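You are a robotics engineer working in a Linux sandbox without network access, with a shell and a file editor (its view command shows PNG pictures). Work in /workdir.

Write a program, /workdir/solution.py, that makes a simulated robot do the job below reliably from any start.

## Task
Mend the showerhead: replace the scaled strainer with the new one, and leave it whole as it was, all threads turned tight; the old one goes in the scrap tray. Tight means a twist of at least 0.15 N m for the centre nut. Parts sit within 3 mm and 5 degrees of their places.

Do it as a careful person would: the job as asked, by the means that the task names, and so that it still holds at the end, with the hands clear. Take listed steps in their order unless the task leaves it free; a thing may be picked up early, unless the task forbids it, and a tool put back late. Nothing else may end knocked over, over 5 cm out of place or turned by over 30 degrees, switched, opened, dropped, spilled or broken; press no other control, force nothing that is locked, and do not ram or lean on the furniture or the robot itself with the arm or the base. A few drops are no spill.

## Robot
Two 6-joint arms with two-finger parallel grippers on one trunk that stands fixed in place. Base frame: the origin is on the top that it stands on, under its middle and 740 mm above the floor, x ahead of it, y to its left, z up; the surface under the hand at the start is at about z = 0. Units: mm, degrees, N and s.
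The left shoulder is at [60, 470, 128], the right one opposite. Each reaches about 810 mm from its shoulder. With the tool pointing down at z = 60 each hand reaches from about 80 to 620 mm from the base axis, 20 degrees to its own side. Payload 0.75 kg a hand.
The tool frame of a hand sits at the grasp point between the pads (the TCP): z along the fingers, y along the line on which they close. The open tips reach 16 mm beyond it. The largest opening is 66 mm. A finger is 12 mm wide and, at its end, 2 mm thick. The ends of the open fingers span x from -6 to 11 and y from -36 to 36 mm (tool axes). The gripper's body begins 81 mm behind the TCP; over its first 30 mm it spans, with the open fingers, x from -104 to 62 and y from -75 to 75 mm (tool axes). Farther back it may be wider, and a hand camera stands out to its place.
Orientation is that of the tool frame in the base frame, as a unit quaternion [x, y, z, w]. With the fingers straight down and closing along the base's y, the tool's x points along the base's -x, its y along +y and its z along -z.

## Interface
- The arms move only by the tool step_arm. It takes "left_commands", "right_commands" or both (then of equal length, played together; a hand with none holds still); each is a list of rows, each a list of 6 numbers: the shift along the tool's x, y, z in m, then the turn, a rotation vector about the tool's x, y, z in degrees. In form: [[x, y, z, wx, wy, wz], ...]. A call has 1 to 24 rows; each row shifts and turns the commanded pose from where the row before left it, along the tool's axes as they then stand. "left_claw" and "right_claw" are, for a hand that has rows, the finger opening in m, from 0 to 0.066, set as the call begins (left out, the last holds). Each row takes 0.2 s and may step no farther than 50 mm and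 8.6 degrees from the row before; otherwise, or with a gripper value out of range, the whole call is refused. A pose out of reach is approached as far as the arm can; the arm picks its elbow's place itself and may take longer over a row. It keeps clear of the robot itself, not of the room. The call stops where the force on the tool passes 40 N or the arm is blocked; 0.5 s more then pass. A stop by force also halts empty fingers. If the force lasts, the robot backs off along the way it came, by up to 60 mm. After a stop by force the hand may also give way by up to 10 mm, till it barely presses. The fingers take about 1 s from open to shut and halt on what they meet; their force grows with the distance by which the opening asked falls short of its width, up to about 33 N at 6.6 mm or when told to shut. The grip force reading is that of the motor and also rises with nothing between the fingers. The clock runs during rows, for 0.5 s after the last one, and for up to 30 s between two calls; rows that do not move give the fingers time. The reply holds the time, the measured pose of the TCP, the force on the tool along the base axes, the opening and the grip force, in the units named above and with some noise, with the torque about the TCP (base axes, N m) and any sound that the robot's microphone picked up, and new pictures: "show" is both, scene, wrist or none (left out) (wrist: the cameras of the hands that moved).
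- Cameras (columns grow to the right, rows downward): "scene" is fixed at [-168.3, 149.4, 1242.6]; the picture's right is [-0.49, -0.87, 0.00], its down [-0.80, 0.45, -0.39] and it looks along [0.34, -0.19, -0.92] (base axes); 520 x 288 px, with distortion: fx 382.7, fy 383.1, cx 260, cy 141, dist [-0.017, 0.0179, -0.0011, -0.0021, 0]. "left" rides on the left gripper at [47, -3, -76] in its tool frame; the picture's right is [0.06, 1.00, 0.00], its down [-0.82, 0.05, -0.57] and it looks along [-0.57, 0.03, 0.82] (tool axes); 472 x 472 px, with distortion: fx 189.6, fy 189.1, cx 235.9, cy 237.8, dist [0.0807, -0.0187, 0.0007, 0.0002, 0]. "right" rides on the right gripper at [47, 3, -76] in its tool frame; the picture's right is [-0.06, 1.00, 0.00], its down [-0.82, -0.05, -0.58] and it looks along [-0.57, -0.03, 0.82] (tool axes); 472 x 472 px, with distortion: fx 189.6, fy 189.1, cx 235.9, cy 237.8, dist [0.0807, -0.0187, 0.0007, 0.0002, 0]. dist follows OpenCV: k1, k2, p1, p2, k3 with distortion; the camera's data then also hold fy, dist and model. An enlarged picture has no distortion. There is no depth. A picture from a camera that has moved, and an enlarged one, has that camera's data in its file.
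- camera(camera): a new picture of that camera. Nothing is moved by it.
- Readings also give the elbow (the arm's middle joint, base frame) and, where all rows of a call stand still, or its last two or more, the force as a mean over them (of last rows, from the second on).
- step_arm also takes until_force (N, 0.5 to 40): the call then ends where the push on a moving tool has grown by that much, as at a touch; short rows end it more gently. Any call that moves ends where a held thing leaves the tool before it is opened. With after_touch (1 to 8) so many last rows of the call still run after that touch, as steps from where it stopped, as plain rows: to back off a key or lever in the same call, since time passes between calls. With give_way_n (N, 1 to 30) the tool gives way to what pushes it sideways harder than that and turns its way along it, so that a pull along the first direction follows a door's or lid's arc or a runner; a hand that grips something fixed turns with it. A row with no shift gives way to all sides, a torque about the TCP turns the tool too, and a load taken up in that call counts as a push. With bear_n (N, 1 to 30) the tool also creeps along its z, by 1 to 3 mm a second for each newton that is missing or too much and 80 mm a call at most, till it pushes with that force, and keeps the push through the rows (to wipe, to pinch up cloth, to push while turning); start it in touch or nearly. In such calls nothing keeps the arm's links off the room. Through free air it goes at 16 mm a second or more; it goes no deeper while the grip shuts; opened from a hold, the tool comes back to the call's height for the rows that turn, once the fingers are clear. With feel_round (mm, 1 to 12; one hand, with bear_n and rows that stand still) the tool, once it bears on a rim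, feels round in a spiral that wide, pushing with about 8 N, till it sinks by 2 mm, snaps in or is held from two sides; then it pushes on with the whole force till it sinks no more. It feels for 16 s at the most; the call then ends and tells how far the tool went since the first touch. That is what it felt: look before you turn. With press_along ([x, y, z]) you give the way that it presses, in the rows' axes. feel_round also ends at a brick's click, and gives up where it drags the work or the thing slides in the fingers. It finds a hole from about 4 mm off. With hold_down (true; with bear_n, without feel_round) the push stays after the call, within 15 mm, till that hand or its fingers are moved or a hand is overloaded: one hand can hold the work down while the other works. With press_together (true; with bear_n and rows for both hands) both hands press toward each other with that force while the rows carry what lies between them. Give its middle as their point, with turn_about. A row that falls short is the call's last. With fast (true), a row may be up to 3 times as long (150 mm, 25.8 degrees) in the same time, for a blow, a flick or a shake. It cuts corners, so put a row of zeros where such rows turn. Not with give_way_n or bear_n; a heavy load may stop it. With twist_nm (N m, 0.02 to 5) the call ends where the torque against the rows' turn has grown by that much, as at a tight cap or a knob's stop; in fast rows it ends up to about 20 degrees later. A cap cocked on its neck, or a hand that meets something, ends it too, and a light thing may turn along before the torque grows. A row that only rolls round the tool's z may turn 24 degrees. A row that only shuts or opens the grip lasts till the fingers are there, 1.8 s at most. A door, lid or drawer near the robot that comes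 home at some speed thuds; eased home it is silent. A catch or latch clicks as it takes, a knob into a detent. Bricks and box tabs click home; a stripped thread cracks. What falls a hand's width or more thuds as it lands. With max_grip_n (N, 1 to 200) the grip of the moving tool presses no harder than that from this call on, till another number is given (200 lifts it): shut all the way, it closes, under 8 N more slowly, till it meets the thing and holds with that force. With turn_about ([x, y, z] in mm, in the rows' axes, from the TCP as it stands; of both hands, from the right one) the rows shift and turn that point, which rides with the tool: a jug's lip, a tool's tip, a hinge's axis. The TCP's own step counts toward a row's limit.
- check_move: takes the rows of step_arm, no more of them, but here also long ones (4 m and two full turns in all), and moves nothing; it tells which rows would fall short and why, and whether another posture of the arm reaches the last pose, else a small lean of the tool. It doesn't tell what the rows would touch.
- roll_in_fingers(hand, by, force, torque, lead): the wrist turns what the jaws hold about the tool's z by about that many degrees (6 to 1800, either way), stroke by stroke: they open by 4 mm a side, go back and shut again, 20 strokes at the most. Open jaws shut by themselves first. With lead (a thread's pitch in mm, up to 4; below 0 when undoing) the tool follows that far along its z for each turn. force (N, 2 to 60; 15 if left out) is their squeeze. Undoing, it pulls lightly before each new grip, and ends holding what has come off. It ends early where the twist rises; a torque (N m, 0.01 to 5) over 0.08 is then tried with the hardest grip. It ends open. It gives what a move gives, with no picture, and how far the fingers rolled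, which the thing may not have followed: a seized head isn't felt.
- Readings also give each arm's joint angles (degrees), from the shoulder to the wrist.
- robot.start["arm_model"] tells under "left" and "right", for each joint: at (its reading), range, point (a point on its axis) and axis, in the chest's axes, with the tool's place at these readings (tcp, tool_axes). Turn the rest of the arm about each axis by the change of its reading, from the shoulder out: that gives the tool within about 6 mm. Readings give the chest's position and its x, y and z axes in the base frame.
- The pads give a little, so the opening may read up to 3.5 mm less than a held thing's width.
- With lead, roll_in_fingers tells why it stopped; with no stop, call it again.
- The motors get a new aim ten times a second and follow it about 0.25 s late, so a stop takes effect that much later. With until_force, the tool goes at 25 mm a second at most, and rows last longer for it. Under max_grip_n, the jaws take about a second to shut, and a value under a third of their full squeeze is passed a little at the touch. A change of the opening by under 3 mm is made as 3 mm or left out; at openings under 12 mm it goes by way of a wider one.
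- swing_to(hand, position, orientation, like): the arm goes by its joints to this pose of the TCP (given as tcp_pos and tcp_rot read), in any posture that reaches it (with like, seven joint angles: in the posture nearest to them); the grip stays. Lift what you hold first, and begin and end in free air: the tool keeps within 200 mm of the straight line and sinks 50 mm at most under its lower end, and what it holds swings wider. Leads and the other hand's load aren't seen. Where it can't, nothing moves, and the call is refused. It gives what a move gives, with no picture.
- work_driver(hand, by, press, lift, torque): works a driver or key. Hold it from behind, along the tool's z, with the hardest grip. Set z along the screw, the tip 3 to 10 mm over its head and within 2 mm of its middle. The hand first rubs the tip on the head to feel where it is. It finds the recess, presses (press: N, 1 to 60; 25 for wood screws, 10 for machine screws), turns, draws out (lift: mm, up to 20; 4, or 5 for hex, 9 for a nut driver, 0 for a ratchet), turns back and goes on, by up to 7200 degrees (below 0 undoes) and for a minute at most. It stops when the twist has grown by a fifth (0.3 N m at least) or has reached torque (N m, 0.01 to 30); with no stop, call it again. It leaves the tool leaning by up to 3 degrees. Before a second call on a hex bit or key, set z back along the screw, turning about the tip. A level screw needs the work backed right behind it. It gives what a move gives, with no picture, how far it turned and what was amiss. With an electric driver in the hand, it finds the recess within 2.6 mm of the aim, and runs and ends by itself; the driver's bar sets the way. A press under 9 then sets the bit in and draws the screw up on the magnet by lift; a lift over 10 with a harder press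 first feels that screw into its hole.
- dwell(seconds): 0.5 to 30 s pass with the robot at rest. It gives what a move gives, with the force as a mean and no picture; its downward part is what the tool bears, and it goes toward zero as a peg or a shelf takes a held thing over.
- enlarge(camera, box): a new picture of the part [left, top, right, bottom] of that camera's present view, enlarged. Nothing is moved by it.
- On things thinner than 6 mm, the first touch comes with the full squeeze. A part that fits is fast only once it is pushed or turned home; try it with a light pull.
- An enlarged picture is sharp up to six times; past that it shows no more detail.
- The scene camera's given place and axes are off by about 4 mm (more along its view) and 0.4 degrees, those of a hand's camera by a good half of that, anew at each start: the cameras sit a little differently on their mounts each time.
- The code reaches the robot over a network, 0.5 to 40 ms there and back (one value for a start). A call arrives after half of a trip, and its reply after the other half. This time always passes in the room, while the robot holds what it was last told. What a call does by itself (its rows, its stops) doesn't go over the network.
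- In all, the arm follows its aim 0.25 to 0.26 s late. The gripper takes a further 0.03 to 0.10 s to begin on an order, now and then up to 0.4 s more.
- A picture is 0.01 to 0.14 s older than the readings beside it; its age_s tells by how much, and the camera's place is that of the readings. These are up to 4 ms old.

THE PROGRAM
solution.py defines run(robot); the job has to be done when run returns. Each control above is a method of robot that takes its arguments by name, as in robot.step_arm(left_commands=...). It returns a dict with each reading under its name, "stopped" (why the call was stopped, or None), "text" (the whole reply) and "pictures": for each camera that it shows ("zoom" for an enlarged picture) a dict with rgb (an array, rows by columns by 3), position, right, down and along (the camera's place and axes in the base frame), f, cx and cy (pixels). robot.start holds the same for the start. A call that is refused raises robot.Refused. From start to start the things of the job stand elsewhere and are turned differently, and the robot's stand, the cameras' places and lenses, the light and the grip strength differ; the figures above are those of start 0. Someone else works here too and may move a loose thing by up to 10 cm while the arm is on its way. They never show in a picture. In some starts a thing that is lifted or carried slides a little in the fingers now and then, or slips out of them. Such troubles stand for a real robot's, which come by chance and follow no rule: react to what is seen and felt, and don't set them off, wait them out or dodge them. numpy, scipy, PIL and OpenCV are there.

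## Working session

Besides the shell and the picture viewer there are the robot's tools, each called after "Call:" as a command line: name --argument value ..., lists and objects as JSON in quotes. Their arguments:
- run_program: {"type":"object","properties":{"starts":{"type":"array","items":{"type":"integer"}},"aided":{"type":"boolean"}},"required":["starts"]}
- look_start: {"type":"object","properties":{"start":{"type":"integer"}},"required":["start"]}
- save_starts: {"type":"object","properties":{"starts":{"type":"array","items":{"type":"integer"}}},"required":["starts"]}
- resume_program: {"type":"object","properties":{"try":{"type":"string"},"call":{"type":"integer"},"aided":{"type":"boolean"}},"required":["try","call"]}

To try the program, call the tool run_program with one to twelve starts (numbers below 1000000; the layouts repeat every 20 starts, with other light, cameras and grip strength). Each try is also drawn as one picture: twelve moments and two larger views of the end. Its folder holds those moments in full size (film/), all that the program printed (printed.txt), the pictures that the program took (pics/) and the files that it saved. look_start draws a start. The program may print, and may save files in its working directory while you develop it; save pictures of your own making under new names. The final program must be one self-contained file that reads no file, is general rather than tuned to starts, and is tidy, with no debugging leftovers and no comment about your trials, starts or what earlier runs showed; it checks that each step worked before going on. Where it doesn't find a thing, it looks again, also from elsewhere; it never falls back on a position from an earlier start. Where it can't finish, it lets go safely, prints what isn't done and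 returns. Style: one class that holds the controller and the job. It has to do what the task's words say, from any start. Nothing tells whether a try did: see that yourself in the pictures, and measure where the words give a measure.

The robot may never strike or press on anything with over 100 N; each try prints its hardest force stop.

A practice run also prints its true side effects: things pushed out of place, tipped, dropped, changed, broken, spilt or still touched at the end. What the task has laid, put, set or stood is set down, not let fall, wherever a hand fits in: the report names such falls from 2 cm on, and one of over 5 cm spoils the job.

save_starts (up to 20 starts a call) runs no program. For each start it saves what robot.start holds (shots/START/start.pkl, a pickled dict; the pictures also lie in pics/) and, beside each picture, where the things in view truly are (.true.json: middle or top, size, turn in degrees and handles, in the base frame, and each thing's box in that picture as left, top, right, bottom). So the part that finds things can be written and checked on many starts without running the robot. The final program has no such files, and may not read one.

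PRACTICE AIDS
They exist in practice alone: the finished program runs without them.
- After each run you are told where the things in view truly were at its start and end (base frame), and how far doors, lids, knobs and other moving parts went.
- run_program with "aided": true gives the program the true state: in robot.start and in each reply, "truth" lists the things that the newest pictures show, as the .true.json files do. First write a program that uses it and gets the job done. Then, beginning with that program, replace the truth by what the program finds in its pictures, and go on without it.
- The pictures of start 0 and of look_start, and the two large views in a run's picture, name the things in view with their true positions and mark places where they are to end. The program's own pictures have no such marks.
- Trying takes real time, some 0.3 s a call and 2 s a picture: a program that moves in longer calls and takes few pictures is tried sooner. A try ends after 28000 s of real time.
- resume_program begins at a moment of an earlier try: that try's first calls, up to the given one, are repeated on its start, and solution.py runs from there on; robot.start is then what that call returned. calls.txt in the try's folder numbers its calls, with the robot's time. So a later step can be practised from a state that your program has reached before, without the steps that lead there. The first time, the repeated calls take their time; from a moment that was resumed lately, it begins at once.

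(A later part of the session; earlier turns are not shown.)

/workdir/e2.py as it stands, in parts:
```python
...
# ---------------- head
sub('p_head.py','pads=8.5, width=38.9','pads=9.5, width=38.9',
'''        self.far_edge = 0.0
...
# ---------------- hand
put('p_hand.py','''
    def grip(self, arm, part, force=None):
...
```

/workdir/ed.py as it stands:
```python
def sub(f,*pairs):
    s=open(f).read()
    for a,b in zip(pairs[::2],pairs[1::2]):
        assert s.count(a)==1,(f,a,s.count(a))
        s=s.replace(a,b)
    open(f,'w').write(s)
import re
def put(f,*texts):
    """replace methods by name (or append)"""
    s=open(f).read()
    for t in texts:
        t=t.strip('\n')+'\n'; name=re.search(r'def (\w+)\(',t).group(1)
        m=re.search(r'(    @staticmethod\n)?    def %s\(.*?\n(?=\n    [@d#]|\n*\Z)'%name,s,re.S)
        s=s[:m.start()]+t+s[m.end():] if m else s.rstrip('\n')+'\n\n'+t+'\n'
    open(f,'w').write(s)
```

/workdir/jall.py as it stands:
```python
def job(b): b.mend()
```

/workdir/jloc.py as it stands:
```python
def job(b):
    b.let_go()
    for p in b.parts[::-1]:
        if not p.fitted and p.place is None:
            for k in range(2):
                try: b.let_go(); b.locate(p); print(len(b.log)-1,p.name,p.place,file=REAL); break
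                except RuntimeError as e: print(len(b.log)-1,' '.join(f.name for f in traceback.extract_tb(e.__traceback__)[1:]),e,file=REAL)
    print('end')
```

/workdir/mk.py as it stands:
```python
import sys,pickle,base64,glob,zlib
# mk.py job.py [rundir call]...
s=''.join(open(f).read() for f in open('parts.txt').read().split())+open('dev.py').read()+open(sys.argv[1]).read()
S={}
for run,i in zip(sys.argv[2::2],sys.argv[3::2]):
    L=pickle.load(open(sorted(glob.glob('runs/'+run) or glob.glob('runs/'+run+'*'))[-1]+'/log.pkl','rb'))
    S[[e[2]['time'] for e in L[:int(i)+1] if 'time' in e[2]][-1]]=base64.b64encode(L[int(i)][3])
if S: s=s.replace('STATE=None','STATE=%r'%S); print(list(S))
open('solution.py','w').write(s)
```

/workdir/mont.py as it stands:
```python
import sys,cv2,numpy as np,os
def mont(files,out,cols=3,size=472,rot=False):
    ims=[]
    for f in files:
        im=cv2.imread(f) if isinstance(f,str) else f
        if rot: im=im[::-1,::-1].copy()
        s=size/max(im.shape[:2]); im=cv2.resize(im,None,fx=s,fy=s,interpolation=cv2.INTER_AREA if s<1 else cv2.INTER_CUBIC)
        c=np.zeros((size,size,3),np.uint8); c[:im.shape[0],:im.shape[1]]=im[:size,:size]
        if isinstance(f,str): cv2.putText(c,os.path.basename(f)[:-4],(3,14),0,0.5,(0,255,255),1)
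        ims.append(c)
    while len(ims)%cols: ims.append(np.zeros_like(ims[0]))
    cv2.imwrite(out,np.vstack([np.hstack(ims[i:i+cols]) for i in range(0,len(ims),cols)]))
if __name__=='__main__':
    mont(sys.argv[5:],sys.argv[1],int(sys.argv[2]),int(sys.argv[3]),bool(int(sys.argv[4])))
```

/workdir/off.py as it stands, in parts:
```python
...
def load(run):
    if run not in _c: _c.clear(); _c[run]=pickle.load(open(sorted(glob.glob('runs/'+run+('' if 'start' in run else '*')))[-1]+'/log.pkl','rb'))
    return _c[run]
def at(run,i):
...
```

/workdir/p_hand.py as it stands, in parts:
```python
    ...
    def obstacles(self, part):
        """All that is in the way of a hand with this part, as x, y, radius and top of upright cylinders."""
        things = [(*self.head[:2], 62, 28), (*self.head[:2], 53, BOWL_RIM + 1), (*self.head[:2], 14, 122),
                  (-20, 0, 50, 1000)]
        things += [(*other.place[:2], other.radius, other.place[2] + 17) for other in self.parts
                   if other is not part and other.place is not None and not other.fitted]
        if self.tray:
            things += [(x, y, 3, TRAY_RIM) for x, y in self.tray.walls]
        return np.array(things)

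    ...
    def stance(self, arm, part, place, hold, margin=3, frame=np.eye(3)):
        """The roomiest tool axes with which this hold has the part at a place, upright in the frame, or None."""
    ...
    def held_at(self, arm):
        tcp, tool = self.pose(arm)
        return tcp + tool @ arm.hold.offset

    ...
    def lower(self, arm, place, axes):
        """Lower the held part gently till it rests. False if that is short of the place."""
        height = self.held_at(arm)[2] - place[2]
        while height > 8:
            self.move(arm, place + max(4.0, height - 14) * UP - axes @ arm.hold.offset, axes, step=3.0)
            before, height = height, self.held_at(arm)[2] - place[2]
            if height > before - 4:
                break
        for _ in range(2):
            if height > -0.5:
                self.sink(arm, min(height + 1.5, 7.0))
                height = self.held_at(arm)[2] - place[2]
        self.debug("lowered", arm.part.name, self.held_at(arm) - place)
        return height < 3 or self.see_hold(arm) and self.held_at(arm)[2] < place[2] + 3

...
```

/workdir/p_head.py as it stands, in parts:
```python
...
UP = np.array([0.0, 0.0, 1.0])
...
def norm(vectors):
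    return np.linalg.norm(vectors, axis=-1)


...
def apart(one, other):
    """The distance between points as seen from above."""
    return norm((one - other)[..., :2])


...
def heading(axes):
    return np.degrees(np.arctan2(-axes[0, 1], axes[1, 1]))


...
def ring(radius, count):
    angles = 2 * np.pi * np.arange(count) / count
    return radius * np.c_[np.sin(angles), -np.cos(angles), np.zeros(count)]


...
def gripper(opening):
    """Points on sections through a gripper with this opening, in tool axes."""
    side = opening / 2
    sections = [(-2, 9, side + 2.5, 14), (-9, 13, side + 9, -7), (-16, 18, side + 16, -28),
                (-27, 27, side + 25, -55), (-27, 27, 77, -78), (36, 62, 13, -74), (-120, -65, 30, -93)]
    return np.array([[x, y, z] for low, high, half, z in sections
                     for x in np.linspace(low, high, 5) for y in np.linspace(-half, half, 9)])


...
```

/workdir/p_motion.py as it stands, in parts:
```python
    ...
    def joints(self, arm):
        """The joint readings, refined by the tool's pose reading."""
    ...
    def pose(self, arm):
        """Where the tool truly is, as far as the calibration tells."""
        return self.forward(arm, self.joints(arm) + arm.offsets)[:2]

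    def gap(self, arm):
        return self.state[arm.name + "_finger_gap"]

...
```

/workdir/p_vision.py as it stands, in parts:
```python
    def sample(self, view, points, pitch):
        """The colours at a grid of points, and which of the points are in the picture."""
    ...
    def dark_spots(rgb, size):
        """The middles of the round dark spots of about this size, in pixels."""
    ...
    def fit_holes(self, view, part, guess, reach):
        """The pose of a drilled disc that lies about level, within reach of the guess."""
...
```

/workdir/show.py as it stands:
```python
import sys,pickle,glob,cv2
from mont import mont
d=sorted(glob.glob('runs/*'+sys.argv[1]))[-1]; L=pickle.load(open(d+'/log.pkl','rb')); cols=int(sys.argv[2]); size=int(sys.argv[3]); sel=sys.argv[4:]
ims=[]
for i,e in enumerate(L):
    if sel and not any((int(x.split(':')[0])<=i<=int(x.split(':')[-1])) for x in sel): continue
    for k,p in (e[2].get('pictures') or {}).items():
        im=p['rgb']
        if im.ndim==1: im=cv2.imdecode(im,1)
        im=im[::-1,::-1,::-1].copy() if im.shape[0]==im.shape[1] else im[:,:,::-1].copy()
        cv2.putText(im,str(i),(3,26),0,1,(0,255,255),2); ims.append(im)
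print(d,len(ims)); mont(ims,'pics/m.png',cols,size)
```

Call:
resume_program --try "038_start42" --call 334 --aided true

```text
start 42: the program ran to its end; ended at 698 s after 48 calls; force stops 0; side effects: wj spreader is still touched; picture: runs/040_start42/film.png
truly, at the start (base frame, mm): new strainer middle [344.0, 132.0, 18.0], turned -56.0 degrees; spray plate middle [265.0, -40.0, 97.0], turned -90.0 degrees; centre nut middle [265.0, -40.0, 112.0], turned -90.0 degrees; scrap tray top [345.0, -240.0, 15.0], turned -90.0 degrees; scrap tray middle [345.0, -240.0, 24.0], turned -90.0 degrees; showerhead middle [265.0, -40.0, 63.0], turned -90.0 degrees; showerhead leaflet middle [547.0, 11.0, 133.0], turned -92.0 degrees; showerhead work board middle [275.0, -40.0, 6.0], turned -90.0 degrees
truly, at the end (base frame, mm): new strainer middle [171.0, -33.0, 18.0], turned -174.0 degrees; water spreader middle [196.0, 37.0, 102.0], turned 17.0 degrees; spray plate middle [187.0, -241.0, 18.0], turned -94.0 degrees; centre nut middle [258.0, -280.0, 20.0], turned -8.0 degrees; scaled strainer middle [265.0, -40.0, 70.0], turned -90.0 degrees; scrap tray top [345.0, -240.0, 15.0], turned -90.0 degrees; showerhead middle [265.0, -40.0, 63.0], turned -90.0 degrees; showerhead work board middle [275.0, -40.0, 6.0], turned -90.0 degrees; scrap tray middle [345.0, -240.0, 24.0], turned -90.0 degrees; showerhead leaflet middle [547.0, 11.0, 133.0], turned -92.0 degrees
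46 let_go lay_down move glide follow : the right hand fell short
46 locate salvage let_go let_go lay_down move glide follow the right hand fell short
48 let_go lay_down move glide follow : the right hand fell short
48 let_go let_go lay_down move glide follow the right hand fell short
end
```

```bash
cd /workdir; cat > t8.py <<'E'
from off import *
for run,i in (('039_start46',80),('040_start42',46),('040_start42',48)):
    b,_,_=at(run,i); a=b.right; p,M=b.pose(a); print(run,p,M[:,2],M[:,0],heading(M),np.degrees(b.joints(a))); print(b.state['text'][:500])
    P=p+gripper(21)@M.T; print(P[apart(P,np.array([-20,0,0])).argmin()], 'wrist',p-M[:,2]*180)
E
python3 t8.py; grep -n "def lay_down" -A 22 p_fall.py
```

```text
039_start46 [ 140.59 -100.42   43.57] [ 0.73 -0.23 -0.64] [-0.3  -0.95  0.01] 72.8599443201886 [ 98.96  27.95 102.4  -44.92  81.12  45.51]
time: 819.4
left_tcp_pos: [254.4, 428.9, 263.8]
left_tcp_rot: [0.112, 0.993, 0.002, 0.023]
left_force: [5.9, -2.0, 3.4]
left_ft_torque: [-0.04, -0.33, 0.02]
left_finger_gap: 66.1
left_finger_force: 0.0
left_joint angles: [12.4, -31.6, 0.0, 112.2, -0.5, 96.7, -0.6]
left_elbow: [-44.0, 493.0, 414.9]
right_tcp_pos: [142.5, -97.7, 44.4]
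right_tcp_rot: [-0.542, 0.723, -0.344, 0.255]
right_force: [1.6, -10.7, 2.7]
right_ft_torque: [-0.23, -0.2, -0.12]
right_finger_gap: 21.1
right_finger_force: 0.1
rig
[ 44.53 -41.8   34.69] wrist [  9.44 -58.27 159.43]
040_start42 [158.65  48.23 120.5 ] [ 0.74 -0.18 -0.65] [-0.23 -0.97  0.01] 77.67754675154585 [ 95.78  46.58  51.24 -47.9   96.23  22.67]
time: 693.3
left_tcp_pos: [250.1, 423.2, 263.9]
left_tcp_rot: [0.121, 0.992, -0.027, 0.007]
left_force: [7.8, -2.6, 3.4]
left_ft_torque: [0.01, -0.26, 0.05]
left_finger_gap: 66.0
left_finger_force: 0.0
left_joint angles: [10.7, -31.2, 0.0, 112.0, 3.1, 98.1, -2.8]
left_elbow: [-42.0, 488.8, 416.1]
right_tcp_pos: [154.5, 58.8, 121.3]
right_tcp_rot: [-0.545, 0.725, -0.303, 0.292]
right_force: [-1.1, 2.6, 3.8]
right_ft_torque: [-0.23, -0.14, -0.21]
right_finger_gap: 2.2
right_finger_force: 27.3
righ
[ 46.06  46.63 112.52] wrist [ 25.23  80.7  236.88]
040_start42 [158.89  48.78 124.64] [ 0.74 -0.19 -0.64] [-0.24 -0.97  0.02] 77.80930290640472 [ 95.7   47.34  49.1  -48.01  97.84  21.52]
time: 697.8
left_tcp_pos: [250.1, 423.3, 263.9]
left_tcp_rot: [0.121, 0.992, -0.027, 0.007]
left_force: [7.2, -2.7, 4.6]
left_ft_torque: [0.06, -0.26, 0.04]
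left_finger_gap: 66.0
left_finger_force: 0.1
left_joint angles: [10.7, -31.2, 0.0, 112.0, 3.1, 98.1, -2.8]
left_elbow: [-42.0, 488.8, 416.1]
right_tcp_pos: [154.9, 59.3, 125.5]
right_tcp_rot: [-0.542, 0.726, -0.308, 0.289]
right_force: [-1.5, 4.0, 4.1]
right_ft_torque: [-0.22, -0.13, -0.23]
right_finger_gap: 2.2
right_finger_force: 28.0
righ
[ 46.3   48.09 116.63] wrist [ 25.73  83.53 240.66]
147:    def lay_down(self, arm):
148-        """Set a part that is held edgeways on its lowest edge, open, and lower it on one finger till it lies."""
149-        part, hold = arm.part, arm.hold
150-        slant = pointing_down(0) @ turn([50, 38, 0] * unit(np.cross(UP, hold.axes[:, 2])))
151-        tips = (13 - part.radius) * unit(level(slant[:, 2], 0)) + (5 + 0.4 * hold.opening) * UP
152-        last = SimpleNamespace(axes=slant.T, offset=TIPS - slant.T @ tips, opening=hold.opening)
153-        spot = self.free_spot(part, [arm], last)
154-        axes = self.stance(arm, part, spot, last)
155-        ahead, normal = unit(level(axes[:, 2], 0)), axes @ hold.axes[:, 2]
156-        contact = spot + part.radius * (ahead - unit(normal * normal[2] - UP)) - axes @ hold.offset
157-        self.travel(arm, self.overhead(arm, level(contact, HOIST), axes), axes)
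158-        self.move(arm, contact + 20 * UP, axes, step=12.0)
159-        self.settle(arm, contact + UP, axes, np.zeros(3), across=3.0, height=1.5)
160-        self.debug("contact", self.pose(arm)[0] - contact, self.gap(arm))
161-        arm.part = None
162-        self.jaws(arm, hold.opening)
163-        self.move(arm, spot - axes @ last.offset, axes, step=3.0)
164-        self.move(arm, spot - axes @ last.offset - 20 * ahead, axes, step=2.0)
165-        self.debug("laid", self.pose(arm)[0] - (spot - axes @ last.offset - 20 * ahead))
166-
```

```bash
cd /workdir && python3 - <<'E'
from off import *
b,_,_=at('040_start42',46); print(b.state['text'][-420:])
from ed import *
sub('p_hand.py','(-20, 0, 50, 1000)','(-20, 0, 90, 1000)')
sub('p_fall.py','''        axes = self.stance(arm, part, spot, last)
''','''        self.bare &= apart(self.board, spot) > 10
        axes = self.stance(arm, part, spot, last)
''')
sub('p_head.py','''    sections = [(-2, 9, side + 2.5, 14), (-9, 13, side + 9, -7), (-16, 18, side + 16, -28),
                (-27, 27, side + 25, -55), (-27, 27, 77, -78), (36, 62, 13, -74), (-120, -65, 30, -93)]''','''    sections = [(-2, 9, side + 2.5, 14), (-9, 13, side + 9, -7), (-16, 18, side + 16, -28), (-27, 27, side + 25, -55),
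                (-27, 27, 77, -78), (36, 62, 13, -74), (-120, -65, 30, -93), (-40, 40, 40, -170)]''')
E
python3 mk.py jloc.py 038_start42 334 038_start47 190
```

```text
_force: 27.3
right_joint angles: [95.8, 46.6, 0.0, 51.2, -47.9, 96.2, 22.7]
right_elbow: [33.9, -212.9, 291.1]
right hand out of reach, approached as far as the arm can: row 11 (row 11: the arm would meet the robot's body; short by 12.0 mm and 0.0 degrees)
right joints allow a turn about the tool's z of: [150.0, -120.0]
chest position: [-0.1, 0.1, 128.0]
chest axes: [[1.0, 0.0, 0.0], [0.0, 1.0, 0.0], [0.0, 0.0, 1.0]]
[580.3, 303.6]
```

Call:
resume_program --try "038_start42" --call 334 --aided true

```text
start 42: the program ran to its end; ended at 768 s after 83 calls; force stops 0; side effects: none; picture: runs/041_start42/film.png
truly, at the start (base frame, mm): new strainer middle [344.0, 132.0, 18.0], turned -56.0 degrees; spray plate middle [265.0, -40.0, 97.0], turned -90.0 degrees; centre nut middle [265.0, -40.0, 112.0], turned -90.0 degrees; scrap tray top [345.0, -240.0, 15.0], turned -90.0 degrees; scrap tray middle [345.0, -240.0, 24.0], turned -90.0 degrees; showerhead middle [265.0, -40.0, 63.0], turned -90.0 degrees; showerhead leaflet middle [547.0, 11.0, 133.0], turned -92.0 degrees; showerhead work board middle [275.0, -40.0, 6.0], turned -90.0 degrees
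truly, at the end (base frame, mm): new strainer middle [171.0, -33.0, 18.0], turned -174.0 degrees; water spreader middle [186.0, -129.0, 18.0], turned 56.0 degrees; spray plate middle [187.0, -241.0, 18.0], turned -94.0 degrees; centre nut middle [258.0, -280.0, 20.0], turned -8.0 degrees; scaled strainer middle [265.0, -40.0, 70.0], turned -90.0 degrees; scrap tray top [345.0, -240.0, 15.0], turned -90.0 degrees; showerhead middle [265.0, -40.0, 63.0], turned -90.0 degrees; showerhead work board middle [275.0, -40.0, 6.0], turned -90.0 degrees; scrap tray middle [345.0, -240.0, 24.0], turned -90.0 degrees; showerhead leaflet middle [547.0, 11.0, 133.0], turned -92.0 degrees
83 water spreader [ 180.1  -129.19   11.  ]
end
```

```bash
cd /workdir && mkdir -p v042 && cp p_*.py v042/ && python3 mk.py jall.py
```

```text
(no output)
```

Call:
run_program --starts '[48,49,50,51,52,53,54,55,56,57]' --aided true

```text
start 48: the program ran to its end; ended at 872 s after 592 calls; force stops 0; side effects: none; picture: runs/042_start48/film.png
truly, at the start (base frame, mm): new strainer middle [460.0, 299.0, 18.0], turned -125.0 degrees; spray plate middle [365.0, 10.0, 97.0], turned -90.0 degrees; centre nut middle [365.0, 10.0, 112.0], turned -90.0 degrees; scrap tray top [445.0, -190.0, 15.0], turned -90.0 degrees; scrap tray middle [445.0, -190.0, 24.0], turned -90.0 degrees; showerhead middle [365.0, 10.0, 63.0], turned -90.0 degrees; showerhead work board middle [375.0, 10.0, 6.0], turned -90.0 degrees; showerhead leaflet middle [655.0, -93.0, 133.0], turned -90.0 degrees
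truly, at the end (base frame, mm): new strainer middle [365.0, 11.0, 70.0], turned -129.0 degrees; water spreader middle [365.0, 11.0, 83.0], turned -89.0 degrees; spray plate middle [365.0, 11.0, 97.0], turned -89.0 degrees; centre nut middle [365.0, 10.0, 112.0], turned 178.0 degrees; scaled strainer middle [441.0, -190.0, 22.0], turned 18.0 degrees; scrap tray top [445.0, -190.0, 15.0], turned -90.0 degrees; scrap tray middle [445.0, -190.0, 24.0], turned -90.0 degrees
The showerhead is mended.

start 49: the program ran to its end; ended at 1060 s after 666 calls; force stops 0; side effects: none; picture: runs/042_start49/film.png
truly, at the start (base frame, mm): new strainer middle [293.0, 343.0, 18.0], turned -33.0 degrees; spray plate middle [215.0, 60.0, 97.0], turned -90.0 degrees; centre nut middle [215.0, 60.0, 112.0], turned -90.0 degrees; scrap tray top [295.0, -140.0, 15.0], turned -90.0 degrees; showerhead middle [215.0, 60.0, 63.0], turned -90.0 degrees; showerhead leaflet middle [503.0, 139.0, 133.0], turned -91.0 degrees; scrap tray middle [295.0, -140.0, 24.0], turned -90.0 degrees; showerhead work board middle [225.0, 60.0, 6.0], turned -90.0 degrees
truly, at the end (base frame, mm): new strainer middle [215.0, 59.0, 70.0], turned -149.0 degrees; water spreader middle [215.0, 60.0, 83.0], turned -90.0 degrees; spray plate middle [215.0, 59.0, 97.0], turned -90.0 degrees; centre nut middle [215.0, 60.0, 112.0], turned 81.0 degrees; scaled strainer middle [295.0, -140.0, 22.0], turned -166.0 degrees; scrap tray top [295.0, -140.0, 15.0], turned -90.0 degrees; scrap tray middle [295.0, -140.0, 24.0], turned -90.0 degrees; showerhead leaflet middle [503.0, 139.0, 133.0], turned -91.0 degrees; showerhead middle [215.0, 60.0, 63.0], turned -90.0 degrees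; showerhead work board middle [225.0, 60.0, 6.0], turned -90.0 degrees
The showerhead is mended.

start 50: the program ran to its end; ended at 961 s after 607 calls; force stops 0; side effects: none; picture: runs/042_start50/film.png
truly, at the start (base frame, mm): new strainer middle [413.0, 215.0, 18.0], turned 99.0 degrees; spray plate middle [315.0, 60.0, 97.0], turned -90.0 degrees; centre nut middle [315.0, 60.0, 112.0], turned -90.0 degrees; scrap tray top [395.0, -140.0, 15.0], turned -90.0 degrees; showerhead middle [315.0, 60.0, 63.0], turned -90.0 degrees; scrap tray middle [395.0, -140.0, 24.0], turned -90.0 degrees; showerhead work board middle [325.0, 60.0, 6.0], turned -90.0 degrees; showerhead leaflet middle [587.0, 42.0, 133.0], turned -90.0 degrees
truly, at the end (base frame, mm): new strainer middle [315.0, 60.0, 70.0], turned 91.0 degrees; water spreader middle [314.0, 60.0, 83.0], turned -92.0 degrees; spray plate middle [315.0, 60.0, 97.0], turned -89.0 degrees; centre nut middle [315.0, 60.0, 112.0], turned -178.0 degrees; scaled strainer middle [391.0, -142.0, 22.0], turned 20.0 degrees; scrap tray top [395.0, -140.0, 15.0], turned -90.0 degrees; scrap tray middle [395.0, -140.0, 24.0], turned -90.0 degrees; showerhead middle [315.0, 60.0, 63.0], turned -90.0 degrees
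The showerhead is mended.

start 51: the program ran to its end; ended at 1026 s after 662 calls; force stops 0; side effects: none; picture: runs/042_start51/film.png
truly, at the start (base frame, mm): new strainer middle [422.0, 123.0, 18.0], turned 82.0 degrees; spray plate middle [315.0, 10.0, 97.0], turned -90.0 degrees; centre nut middle [315.0, 10.0, 112.0], turned -90.0 degrees; scrap tray top [395.0, -190.0, 15.0], turned -90.0 degrees; showerhead middle [315.0, 10.0, 63.0], turned -90.0 degrees; scrap tray middle [395.0, -190.0, 24.0], turned -90.0 degrees; showerhead work board middle [325.0, 10.0, 6.0], turned -90.0 degrees; showerhead leaflet middle [598.0, -29.0, 133.0], turned -89.0 degrees
truly, at the end (base frame, mm): new strainer middle [314.0, 10.0, 70.0], turned 80.0 degrees; water spreader middle [314.0, 11.0, 83.0], turned -93.0 degrees; spray plate middle [315.0, 10.0, 97.0], turned -88.0 degrees; centre nut middle [315.0, 10.0, 112.0], turned 179.0 degrees; scaled strainer middle [394.0, -190.0, 22.0], turned 46.0 degrees; scrap tray top [395.0, -190.0, 15.0], turned -90.0 degrees; scrap tray middle [395.0, -190.0, 24.0], turned -90.0 degrees
376 refit fetch take check_hold : the water spreader sits askew in the fingers
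463 refit fetch take confirm : the spray plate is not where it was
The showerhead is mended.

start 52: the program ran to its end; ended at 885 s after 586 calls; force stops 0; side effects: none; picture: runs/042_start52/film.png
truly, at the start (base frame, mm): new strainer middle [255.0, 116.0, 18.0], turned 151.0 degrees; spray plate middle [315.0, 10.0, 97.0], turned -90.0 degrees; centre nut middle [315.0, 10.0, 112.0], turned -90.0 degrees; scrap tray top [395.0, -190.0, 15.0], turned -90.0 degrees; showerhead middle [315.0, 10.0, 63.0], turned -90.0 degrees; scrap tray middle [395.0, -190.0, 24.0], turned -90.0 degrees; showerhead work board middle [325.0, 10.0, 6.0], turned -90.0 degrees; showerhead leaflet middle [591.0, 88.0, 133.0], turned -89.0 degrees
truly, at the end (base frame, mm): new strainer middle [315.0, 10.0, 70.0], turned -179.0 degrees; water spreader middle [315.0, 10.0, 83.0], turned -89.0 degrees; spray plate middle [315.0, 11.0, 97.0], turned -87.0 degrees; centre nut middle [315.0, 10.0, 112.0], turned 178.0 degrees; scaled strainer middle [393.0, -190.0, 22.0], turned 32.0 degrees; scrap tray top [395.0, -190.0, 15.0], turned -90.0 degrees; scrap tray middle [395.0, -190.0, 24.0], turned -90.0 degrees
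The showerhead is mended.

start 53: the program ran to its end; ended at 866 s after 554 calls; force stops 0; side effects: none; picture: runs/042_start53/film.png
truly, at the start (base frame, mm): new strainer middle [440.0, 136.0, 18.0], turned -94.0 degrees; spray plate middle [315.0, 110.0, 97.0], turned -90.0 degrees; centre nut middle [315.0, 110.0, 112.0], turned -90.0 degrees; scrap tray top [395.0, -90.0, 15.0], turned -90.0 degrees; showerhead middle [315.0, 110.0, 63.0], turned -90.0 degrees; scrap tray middle [395.0, -90.0, 24.0], turned -90.0 degrees; showerhead work board middle [325.0, 110.0, 6.0], turned -90.0 degrees; showerhead leaflet middle [594.0, 113.0, 133.0], turned -89.0 degrees
truly, at the end (base frame, mm): new strainer middle [317.0, 110.0, 70.0], turned -20.0 degrees; water spreader middle [317.0, 110.0, 83.0], turned -90.0 degrees; spray plate middle [318.0, 111.0, 97.0], turned -91.0 degrees; centre nut middle [317.0, 110.0, 112.0], turned -174.0 degrees; scaled strainer middle [393.0, -89.0, 22.0], turned -145.0 degrees; scrap tray top [396.0, -78.0, 15.0], turned -89.0 degrees; showerhead middle [317.0, 110.0, 63.0], turned -92.0 degrees; showerhead work board middle [325.0, 109.0, 6.0], turned -90.0 degrees; scrap tray middle [396.0, -78.0, 24.0], turned -89.0 degrees
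The showerhead is mended.

start 54: the program ran to its end; ended at 860 s after 561 calls; force stops 0; side effects: none; picture: runs/042_start54/film.png
truly, at the start (base frame, mm): new strainer middle [492.0, 150.0, 18.0], turned -160.0 degrees; spray plate middle [365.0, 110.0, 97.0], turned -90.0 degrees; centre nut middle [365.0, 110.0, 112.0], turned -90.0 degrees; scrap tray top [445.0, -90.0, 15.0], turned -90.0 degrees; scrap tray middle [445.0, -90.0, 24.0], turned -90.0 degrees; showerhead middle [365.0, 110.0, 63.0], turned -90.0 degrees; showerhead work board middle [375.0, 110.0, 6.0], turned -90.0 degrees; showerhead leaflet middle [647.0, 122.0, 133.0], turned -91.0 degrees
truly, at the end (base frame, mm): new strainer middle [365.0, 109.0, 70.0], turned -86.0 degrees; water spreader middle [365.0, 109.0, 83.0], turned -92.0 degrees; spray plate middle [365.0, 109.0, 97.0], turned -85.0 degrees; centre nut middle [365.0, 110.0, 112.0], turned 146.0 degrees; scaled strainer middle [442.0, -91.0, 22.0], turned 173.0 degrees; scrap tray top [445.0, -90.0, 15.0], turned -90.0 degrees; showerhead middle [365.0, 110.0, 63.0], turned -90.0 degrees; showerhead work board middle [375.0, 110.0, 6.0], turned -90.0 degrees
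The showerhead is mended.

start 55: the program ran to its end; ended at 899 s after 587 calls; force stops 0; side effects: none; picture: runs/042_start55/film.png
truly, at the start (base frame, mm): new strainer middle [398.0, 227.0, 18.0], turned -11.0 degrees; spray plate middle [365.0, -40.0, 97.0], turned -90.0 degrees; centre nut middle [365.0, -40.0, 112.0], turned -90.0 degrees; scrap tray top [445.0, -240.0, 15.0], turned -90.0 degrees; showerhead middle [365.0, -40.0, 63.0], turned -90.0 degrees; scrap tray middle [445.0, -240.0, 24.0], turned -90.0 degrees; showerhead work board middle [375.0, -40.0, 6.0], turned -90.0 degrees; showerhead leaflet middle [647.0, 19.0, 133.0], turned -91.0 degrees
truly, at the end (base frame, mm): new strainer middle [364.0, -39.0, 70.0], turned 126.0 degrees; spray plate middle [364.0, -40.0, 97.0], turned -90.0 degrees; centre nut middle [365.0, -40.0, 112.0], turned 159.0 degrees; scaled strainer middle [444.0, -240.0, 22.0], turned -143.0 degrees; scrap tray top [445.0, -240.0, 15.0], turned -90.0 degrees; scrap tray middle [445.0, -240.0, 24.0], turned -90.0 degrees
The showerhead is mended.

start 56: the program ran to its end; ended at 877 s after 586 calls; force stops 0; side effects: none; picture: runs/042_start56/film.png
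truly, at the start (base frame, mm): new strainer middle [383.0, 141.0, 18.0], turned 106.0 degrees; spray plate middle [365.0, -90.0, 97.0], turned -90.0 degrees; centre nut middle [365.0, -90.0, 112.0], turned -90.0 degrees; scrap tray top [445.0, -290.0, 15.0], turned -90.0 degrees; scrap tray middle [445.0, -290.0, 24.0], turned -90.0 degrees; showerhead middle [365.0, -90.0, 63.0], turned -90.0 degrees; showerhead work board middle [375.0, -90.0, 6.0], turned -90.0 degrees; showerhead leaflet middle [644.0, -128.0, 133.0], turned -88.0 degrees
truly, at the end (base frame, mm): new strainer middle [364.0, -90.0, 70.0], turned 17.0 degrees; spray plate middle [364.0, -90.0, 97.0], turned -91.0 degrees; scaled strainer middle [444.0, -290.0, 22.0], turned -117.0 degrees; scrap tray top [445.0, -290.0, 15.0], turned -90.0 degrees; scrap tray middle [445.0, -290.0, 24.0], turned -90.0 degrees; showerhead middle [365.0, -90.0, 63.0], turned -90.0 degrees; showerhead work board middle [375.0, -90.0, 6.0], turned -90.0 degrees
The showerhead is mended.

start 57: the program ran to its end; ended at 882 s after 593 calls; force stops 0; side effects: none; picture: runs/042_start57/film.png
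truly, at the start (base frame, mm): new strainer middle [308.0, 227.0, 18.0], turned -94.0 degrees; spray plate middle [365.0, 110.0, 97.0], turned -90.0 degrees; centre nut middle [365.0, 110.0, 112.0], turned -90.0 degrees; scrap tray top [445.0, -90.0, 15.0], turned -90.0 degrees; showerhead middle [365.0, 110.0, 63.0], turned -90.0 degrees; scrap tray middle [445.0, -90.0, 24.0], turned -90.0 degrees; showerhead work board middle [375.0, 110.0, 6.0], turned -90.0 degrees; showerhead leaflet middle [650.0, 104.0, 133.0], turned -89.0 degrees
truly, at the end (base frame, mm): new strainer middle [365.0, 110.0, 70.0], turned -112.0 degrees; water spreader middle [365.0, 109.0, 83.0], turned -58.0 degrees; spray plate middle [364.0, 110.0, 97.0], turned -90.0 degrees; centre nut middle [365.0, 110.0, 112.0], turned -125.0 degrees; scaled strainer middle [445.0, -92.0, 22.0], turned 173.0 degrees; scrap tray top [445.0, -90.0, 15.0], turned -90.0 degrees; showerhead middle [365.0, 110.0, 63.0], turned -90.0 degrees; showerhead work board middle [375.0, 110.0, 6.0], turned -90.0 degrees
The showerhead is mended.
```

```bash
cd /workdir; cat tru.py; python3 tru.py 042_start53 "scrap tray"; grep "==" runs/042_start53/out.txt; echo; python3 tru.py 042_start54 "spray plate" 400 600 0.9| tail -22; grep "==" runs/042_start54/out.txt; echo; python3 tru.py 042_start51 "spreader" 360 400;  python3 tru.py 042_start51 "spray plate" 300 470; grep -n "spot" runs/042_start51/out.txt
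```

```text
from off import *
import sys
# tru.py run name [from to]: true track of a thing
L=load(sys.argv[1]); last={}
lo,hi=(int(sys.argv[3]),int(sys.argv[4])) if len(sys.argv)>3 else (0,9999)
for i,(n,k,r,_) in enumerate(L):
    for t in r.get('truth') or []:
        if 'centre' in t and any(x in t['name'] for x in sys.argv[2].split(',')):
            c=np.r_[t['centre'],t['yaw']/3,t['tilt']/2]
            if lo<=i<=hi and (t['name'] not in last or norm(c-last[t["name"]])>float(sys.argv[5] if len(sys.argv)>5 else 1.2)): print(i,r.get('time'),t['name'],t['centre'],t['yaw'],t['tilt'],t['foot_top_z']); last[t['name']]=c
0 0.0 scrap tray [395.0, -90.0, 24.0] -90.0 0 [11.0, 36.0]
304 494.5 scrap tray [396.0, -81.0, 23.0] -88.0 0 [11.0, 36.0]
306 497.3 scrap tray [396.0, -78.0, 23.0] -88.0 0 [11.0, 36.0]
== 0 t 0.0 survey
== 41 t 88.9 take_stock
== 59 t 118.0 remove centre nut
== 192 t 316.4 remove spray plate
== 219 t 356.1 remove water spreader
== 245 t 393.1 scrap
== 308 t 499.8 refit new strainer
== 344 t 555.9 refit water spreader
== 376 t 597.3 refit spray plate
== 408 t 637.7 refit_nut
== 546 t 850.2 check_tray
== 553 t 862.2 withdraw left
== 553 t 862.2 withdraw right

400 617.2 spray plate [362.0, 109.0, 134.0] -90.0 0 [127.0, 142.0]
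402 619.3 spray plate [365.0, 110.0, 125.0] -90.0 0 [118.0, 133.0]
403 621.2 spray plate [366.0, 110.0, 124.0] -90.0 0 [117.0, 132.0]
404 622.1 spray plate [366.0, 110.0, 118.0] -90.0 0 [110.0, 125.0]
406 624.2 spray plate [365.0, 109.0, 104.0] -90.0 0 [96.0, 111.0]
407 625.2 spray plate [366.0, 109.0, 97.0] -90.0 1 [89.0, 105.0]
439 669.4 spray plate [365.0, 109.0, 97.0] -84.0 0 [90.0, 104.0]
== 0 t 0.0 survey
== 46 t 92.3 take_stock
== 66 t 121.8 remove centre nut
== 197 t 315.6 remove spray plate
== 224 t 353.2 remove water spreader
== 250 t 391.1 scrap
== 313 t 494.3 refit new strainer
== 350 t 552.6 refit water spreader
== 382 t 592.2 refit spray plate
== 414 t 632.4 refit_nut
== 553 t 845.0 check_tray
== 560 t 856.7 withdraw left
== 560 t 856.7 withdraw right

360 None water spreader [268.0, 114.0, 18.0] 7.0 0 [11.0, 24.0]
375 601.1 water spreader [267.0, 115.0, 26.0] 7.0 0 [19.0, 33.0]
377 604.4 water spreader [267.0, 116.0, 134.0] 7.0 1 [127.0, 141.0]
378 606.3 water spreader [331.0, 185.0, 136.0] -10.0 0 [130.0, 143.0]
379 608.9 water spreader [331.0, 185.0, 50.0] -10.0 0 [43.0, 56.0]
381 610.4 water spreader [330.0, 186.0, 34.0] -10.0 1 [27.0, 41.0]
383 612.5 water spreader [331.0, 186.0, 21.0] -10.0 1 [14.0, 28.0]
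384 613.4 water spreader [332.0, 187.0, 18.0] -10.0 0 [11.0, 24.0]
300 None spray plate [229.0, 237.0, 18.0] -80.0 0 [11.0, 25.0]
22:   61 spot new strainer [-102.78  199.58   11.  ]
23:   66 spot scaled strainer [-102.78   -0.42   11.  ]
24:   68 spot spray plate [-78.78 199.58  11.  ]
25:   70 spot water spreader [-54.78 103.58  11.  ]
27:   72 spot centre nut [ -6.78 239.58  11.  ]
78:   205 spot spray plate [-78.53 199.45  11.  ]
90:   232 spot water spreader [-46.6  103.62  11.  ]
102:   267 spot scaled strainer [-102.67   -0.42   11.  ]
156:   376 spot water spreader [ 17.33 175.58  11.  ]
```

```bash
cd /workdir && sed -n '/== 245/,/== 308/p' runs/042_start53/out.txt | cut -c1-170 | tail -22; python3 tru.py 042_start53 "scaled" 285 310; echo; sed -n '/== 414/,/ 445 /p' runs/042_start54/out.txt | cut -c1-170|head -40;  python3 tru.py 042_start54 "plate,nut" 430 445 0.5; echo; grep -E "^ +(37[0-9]|46[0-5]) " runs/042_start51/out.txt | cut -c1-170; python3 show.py 042_start51 4 370 376:377 461:464
```

```text
   256 head <[309.14 109.79 115.  ]  0.90>
   257 on_stud scaled strainer [309.14 109.79   0.  ] <[309.18 110.01  63.4 ]  0.82>
   258 settle 0 [1.02 1.06 0.89] [-0.07 -0.06 -0.27]
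   259 settle 0 [0.13 0.55 0.23] [0.03 0.12 0.1 ]
   265 hold scaled strainer [ 4.07  0.   20.16] ([ 3.84 -0.15 19.68] [0. 0. 0.] 0.92)
   269 hold scaled strainer [ 3.84 -0.15 19.68] ([ 4.42 -0.09 19.75] [0. 0. 0.] 0.93)
   271 hold scaled strainer [ 4.42 -0.09 19.75] ([ 4.7   0.11 20.09] [0. 0. 0.] 0.93)
   273 lowered scaled strainer [ 0.26 -0.83 -0.72]
   277 confirm scaled strainer [204.26  47.17  10.28] <[203.95  46.88  10.73]  0.98>
   283 confirm scaled strainer [203.95  46.88  11.  ] <[205.3   46.31  10.44]  0.91>
   285 confirm scaled strainer [205.3   46.31  11.  ] <[205.23  46.52  10.42]  0.84>
   286 settle 0 [-0.1  -0.85  1.5 ] [ 0.2  -0.09  0.09]
   287 settle 0 [0.02 0.24 2.04] [ 0.2   0.02 -0.3 ]
   288 settle 1 [0.69 1.22 0.98] [ 0.17 -0.35 -0.19]
   289 settle 2 [1.49 1.2  0.35] [ 0.1   0.03 -0.1 ]
   290 settle 3 [-0.18  0.51  0.87] [ 0.2   0.02 -0.14]
   295 hold scaled strainer [ 2.66  0.   18.53] ([ 3.27  0.13 19.07] [0. 0. 0.] 0.83)
   299 hold scaled strainer [ 3.27  0.13 19.07] ([ 3.02  0.15 19.04] [0. 0. 0.] 0.88)
   301 hold scaled strainer [ 3.02  0.15 19.04] ([ 3.17  0.11 19.26] [0. 0. 0.] 0.82)
   304 lowered scaled strainer [ 0.17 -1.55 -1.48]
   308 confirm scaled strainer [390.2  -88.85  13.65] <[389.12 -85.86  16.73]  0.94>
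== 308 t 499.8 refit new strainer
285 None scaled strainer [210.0, 45.0, 18.0] -152.0 0 [11.0, 25.0]
294 479.2 scaled strainer [209.0, 43.0, 28.0] -152.0 0 [21.0, 35.0]
296 482.4 scaled strainer [210.0, 41.0, 139.0] -152.0 1 [131.0, 146.0]
297 485.8 scaled strainer [394.0, -93.0, 137.0] -147.0 1 [130.0, 144.0]
298 488.4 scaled strainer [393.0, -91.0, 51.0] -147.0 0 [44.0, 58.0]
300 490.0 scaled strainer [394.0, -90.0, 35.0] -147.0 0 [28.0, 42.0]
302 492.0 scaled strainer [393.0, -91.0, 22.0] -147.0 0 [15.0, 30.0]
304 494.5 scaled strainer [393.0, -91.0, 23.0] -145.0 1 [16.0, 31.0]
306 497.3 scaled strainer [393.0, -88.0, 22.0] -145.0 0 [15.0, 29.0]

== 414 t 632.4 refit_nut
   416 brass 0.92
   416 head <[370.97 111.84 115.01]  0.72>
   419 confirm centre nut [386.15 239.7   11.  ] <[386.39 239.51  11.21]  0.72>
   421 confirm centre nut [386.39 239.51  11.  ] <[386.37 239.61  11.01]  0.72>
   422 settle 0 [-0.46  0.21 -0.56] [ 0.25 -0.03 -0.2 ]
   423 settle 0 [-0.14 -0.06  0.12] [-0.21  0.06 -0.13]
   428 hold centre nut [ 0.82  0.   18.38] ([ 0.91 -0.03 18.69] [0. 0. 0.] 0.91)
   431 brass 0.79
   434 hold centre nut [ 0.91 -0.03 18.69] ([ 0.43  0.12 18.37] [0. 0. 0.] 0.72)
   435 settle 0 [ 0.99 -0.44 -0.24] [ 0.04 -0.01  0.12]
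   436 settle 1 [ 0.3  -0.1  -0.44] [-0.    0.09  0.04]
   437 slip centre nut [ 0.03 -0.31 -4.87]
   438 hold centre nut [ 0.43  0.12 18.37] ([ 0.67  0.08 18.36] [0. 0. 0.] 0.73)
   440 lowered centre nut [ 0.02 -0.56  0.08]
   442 screwed True 109.25 [  0.3   -0.67 108.96] 25.00 0.07
   446 head <[370.73 110.99  89.96] [-0.1  0.1  7.2] 0.68>
   447 on_stud centre nut [370.73 110.99   0.  ] <[371.11 111.26 109.3 ]  0.69>
   448 settle 0 [-0.26  0.45  0.46] [-0.   -0.   -0.05]
   453 screwed True 108.51 [  0.94   0.6  106.87] 24.70 0.06
   457 head <[370.85 110.99  89.9 ] [-0.1  0.1  6. ] 0.68>
   458 on_stud centre nut [370.85 110.99   0.  ] <[370.97 111.27 108.57]  0.66>
   459 settle 0 [-0.33 -0.26 -0.81] [0.   0.13 0.31]
   464 screwed True 107.76 [  0.85   0.36 106.8 ] 25.00 0.05
   468 head <[370.9  111.    89.76] [-0.   0.1  7.3] 0.71>
   469 on_stud centre nut [370.9 111.    0. ] <[371.11 111.09 107.76]  0.72>
   470 settle 0 [-0.34  0.34 -0.28] [ 0.17 -0.02 -0.15]
   475 screwed True 107.01 [  0.63   0.25 105.86] 24.70 0.06
   479 head <[370.88 110.96  89.88] [-0.1  0.1  5.9] 0.71>
   480 on_stud centre nut [370.88 110.96   0.  ] <[371.22 111.2  106.72]  0.76>
   481 settle 0 [-0.31 -0.09 -0.09] [ 0.09  0.09 -0.  ]
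   486 screwed True 106.26 [  0.64   0.29 105.89] 25.00 0.08
   490 head <[371.13 110.83  89.97] [-0.1  0.1  6.9] 0.70>
   491 on_stud centre nut [371.13 110.83   0.  ] <[371.03 111.25 106.35]  0.74>
   492 settle 0 [ 0.28  0.01 -0.83] [-0.01 -0.14 -0.12]
   497 screwed True 105.51 [  0.57   0.42 104.77] 25.00 0.04
   501 head <[370.84 110.89  90.12] [-0.1  0.1  8. ] 0.70>
   502 on_stud centre nut [370.84 110.89   0.  ] <[370.95 111.1  105.57]  0.69>
   503 settle 0 [-0.58  0.24 -0.34] [-0.19  0.11  0.02]
   508 screwed True 104.77 [  0.69   0.56 103.17] 24.70 0.04
430 655.4 spray plate [366.0, 109.0, 97.0] -90.0 0 [90.0, 104.0]
430 655.4 centre nut [308.0, 174.0, 142.0] 18.0 0 [133.0, 150.0]
432 660.6 centre nut [365.0, 110.0, 143.0] 153.0 1 [135.0, 152.0]
433 661.9 centre nut [365.0, 111.0, 135.0] 153.0 0 [127.0, 144.0]
435 664.7 centre nut [364.0, 110.0, 126.0] 153.0 0 [118.0, 135.0]
436 666.6 centre nut [365.0, 110.0, 127.0] 153.0 0 [118.0, 135.0]
437 667.5 centre nut [365.0, 110.0, 118.0] 153.0 0 [110.0, 127.0]
439 669.4 spray plate [365.0, 109.0, 97.0] -84.0 0 [90.0, 104.0]
442 676.5 centre nut [365.0, 110.0, 118.0] -116.0 0 [109.0, 126.0]

   370 settle 1 [ 0.47  0.34 -1.68] [ 0.01 -0.08 -0.11]
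   371 settle 2 [-0.29  0.19 -0.56] [-0.   -0.08 -0.11]
   376 hold water spreader [ 3.29  0.   21.9 ] None
   376 spot water spreader [ 17.33 175.58  11.  ]
   463 confirm spray plate [236.1  205.62  11.  ] <[230.67 235.95  11.37] [0.2 0.2 9.2] 0.83>
runs/042_start51 4
```

View /workdir/pics/m.png

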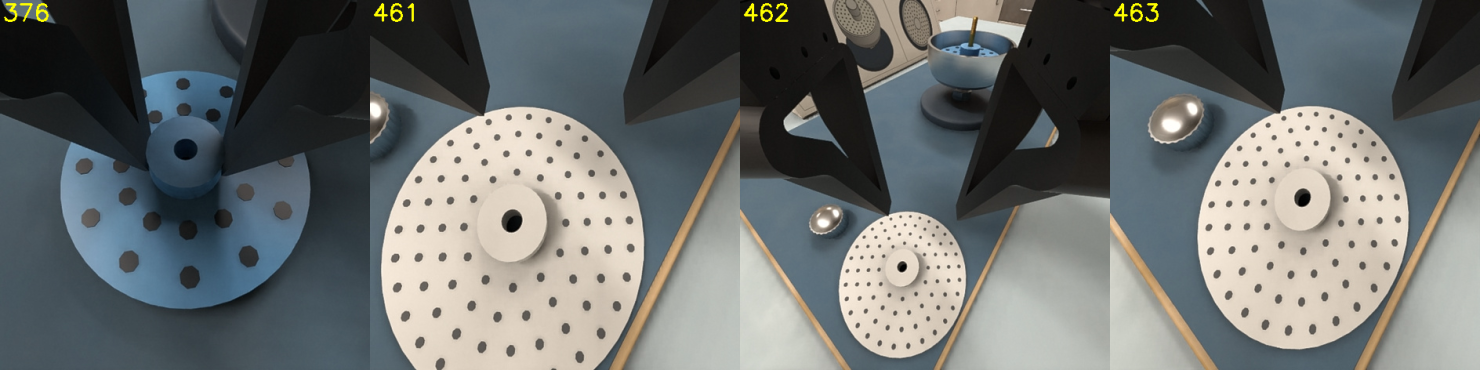

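```bash
cd /workdir && python3 tru.py 042_start51 "spray plate" 215 300 | tail -8; grep -E "==|^ +(22[5-9]|23[0-2]) " runs/042_start51/out.txt | cut -c1-150 | sed -n 4,12p; cat > t8.py <<'E'
from off import *
b,a,v=at('042_start51',376); p=b.spreader
s=b.fit_holes(v,p,b.held_at(a),8); print(s)
if s:
    c,_=b.sample(v,s.place+3*UP+ring(27,24)[None],.5); print(np.sort((np.log(c+10)@[-1,0,1]).ravel()))
L=load('042_start53')
for i in range(300,308):
    b,a,v=at('042_start53',i); a=b.right; print(i,L[i][0],b.pose(a)[0],heading(b.pose(a)[1]),b.state['right_force'],b.gap(a),b.state['time'])
E
python3 t8.py; python3 show.py 042_start53 4 370 299:309
```

```text
215 351.3 spray plate [315.0, 11.0, 128.0] -86.0 0 [120.0, 135.0]
217 352.8 spray plate [315.0, 12.0, 136.0] -86.0 1 [129.0, 144.0]
218 355.7 spray plate [234.0, 208.0, 136.0] -81.0 0 [129.0, 143.0]
219 358.2 spray plate [235.0, 209.0, 49.0] -81.0 0 [41.0, 56.0]
221 359.7 spray plate [234.0, 208.0, 33.0] -80.0 0 [26.0, 40.0]
223 361.6 spray plate [235.0, 208.0, 22.0] -80.0 0 [15.0, 29.0]
224 362.5 spray plate [235.0, 207.0, 18.0] -81.0 0 [11.0, 25.0]
259 415.7 spray plate [229.0, 237.0, 18.0] -80.0 0 [11.0, 25.0]
== 202 t 330.4 remove spray plate
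   225 lowered spray plate [ 0.48 -2.15  0.31]
   229 confirm spray plate [236.3  205.73  11.3 ] <[236.1  205.62  11.44] [0.  0.2 8.5] 0.88>
== 229 t 367.9 remove water spreader
   232 spot water spreader [-46.6  103.62  11.  ]
== 258 t 413.0 scrap
== 321 t 520.5 refit new strainer
== 360 t 579.9 refit water spreader
== 456 t 713.1 refit spray plate
None
300 step_arm [393.69 -87.05  48.53] 4.2335473904962875 [3.2, 3.6, 5.2] 38.4 490.0
301 enlarge [393.69 -87.05  48.53] 4.2335473904962875 [3.2, 3.6, 5.2] 38.4 490.0
302 step_arm [393.09 -87.96  36.14] 3.8552466161679804 [1.1, 0.9, 3.3] 38.4 492.0
303 step_arm [393.37 -87.91  35.51] 3.756747925026629 [7.2, 6.9, 13.3] 38.4 493.0
304 step_arm [393.29 -88.6   32.81] 3.667847809276615 [4.3, 4.1, 8.1] 38.2 494.5
305 step_arm [393.19 -88.64  32.93] 3.7311033811170384 [5.7, 5.6, 1.8] 38.2 495.3
306 step_arm [393.61 -88.68  32.91] 3.78626766647861 [0.8, 2.4, 1.1] 54.8 497.3
307 step_arm [391.95 -90.23  65.55] 3.7658913610841167 [-2.5, -1.9, -6.8] 55.2 499.8
runs/042_start53 3
```

View /workdir/pics/m.png

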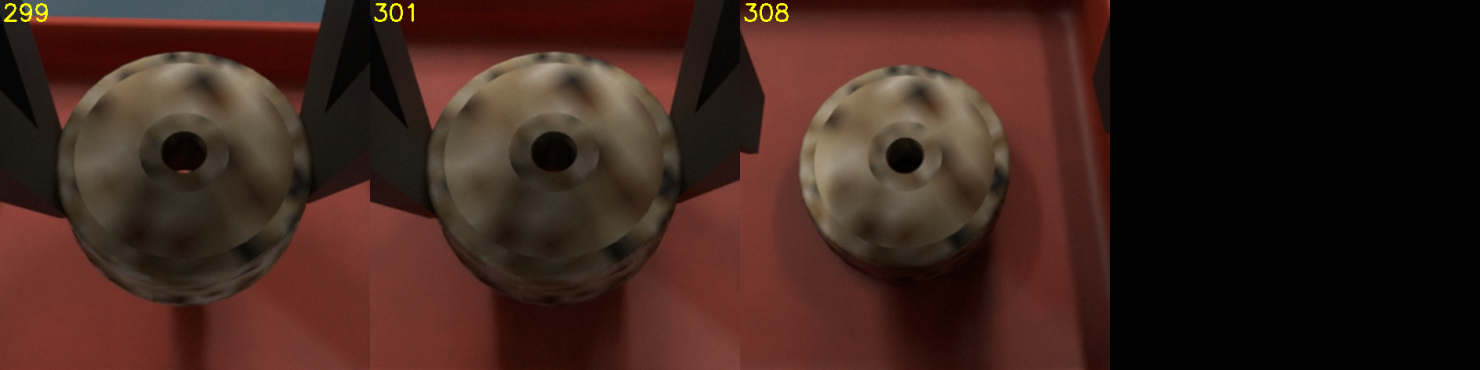

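```bash
cd /workdir && python3 - <<'E'
from ed import *
sub('p_hand.py','''        for _ in range(2):
            if height > -0.5:
''','''        for least in (-0.5, 2.5):
            if height > least:
''')
E
cat > t8.py <<'E'
from off import *
b,a,v=at('042_start51',376); p=b.spreader; g=b.held_at(a)
sc=v.focal[0]/norm(g-v.position); S=b.dark_spots(v.rgb,p.hole*sc); im=v.rgb[:,:,::-1].copy()
for s in S: cv2.circle(im,tuple(s.astype(int).tolist()),3,(0,0,255),-1)
print(len(S),sc,[b.fit_holes(v,p,g+dz*UP,8) is not None for dz in range(-8,9,2)])
cv2.imwrite('pics/m.png',im)
E
python3 t8.py; grep -h "hold water" runs/042*/out.txt | awk '{print $NF}' | sort | uniq -c
```

```text
20 3.7123564622428358 [True, False, False, False, False, False, True, True, True]
      1 0.38)
      1 0.42)
      7 0.46)
     13 0.50)
     18 0.54)
     16 0.58)
      4 0.62)
      2 0.67)
      1 None
```

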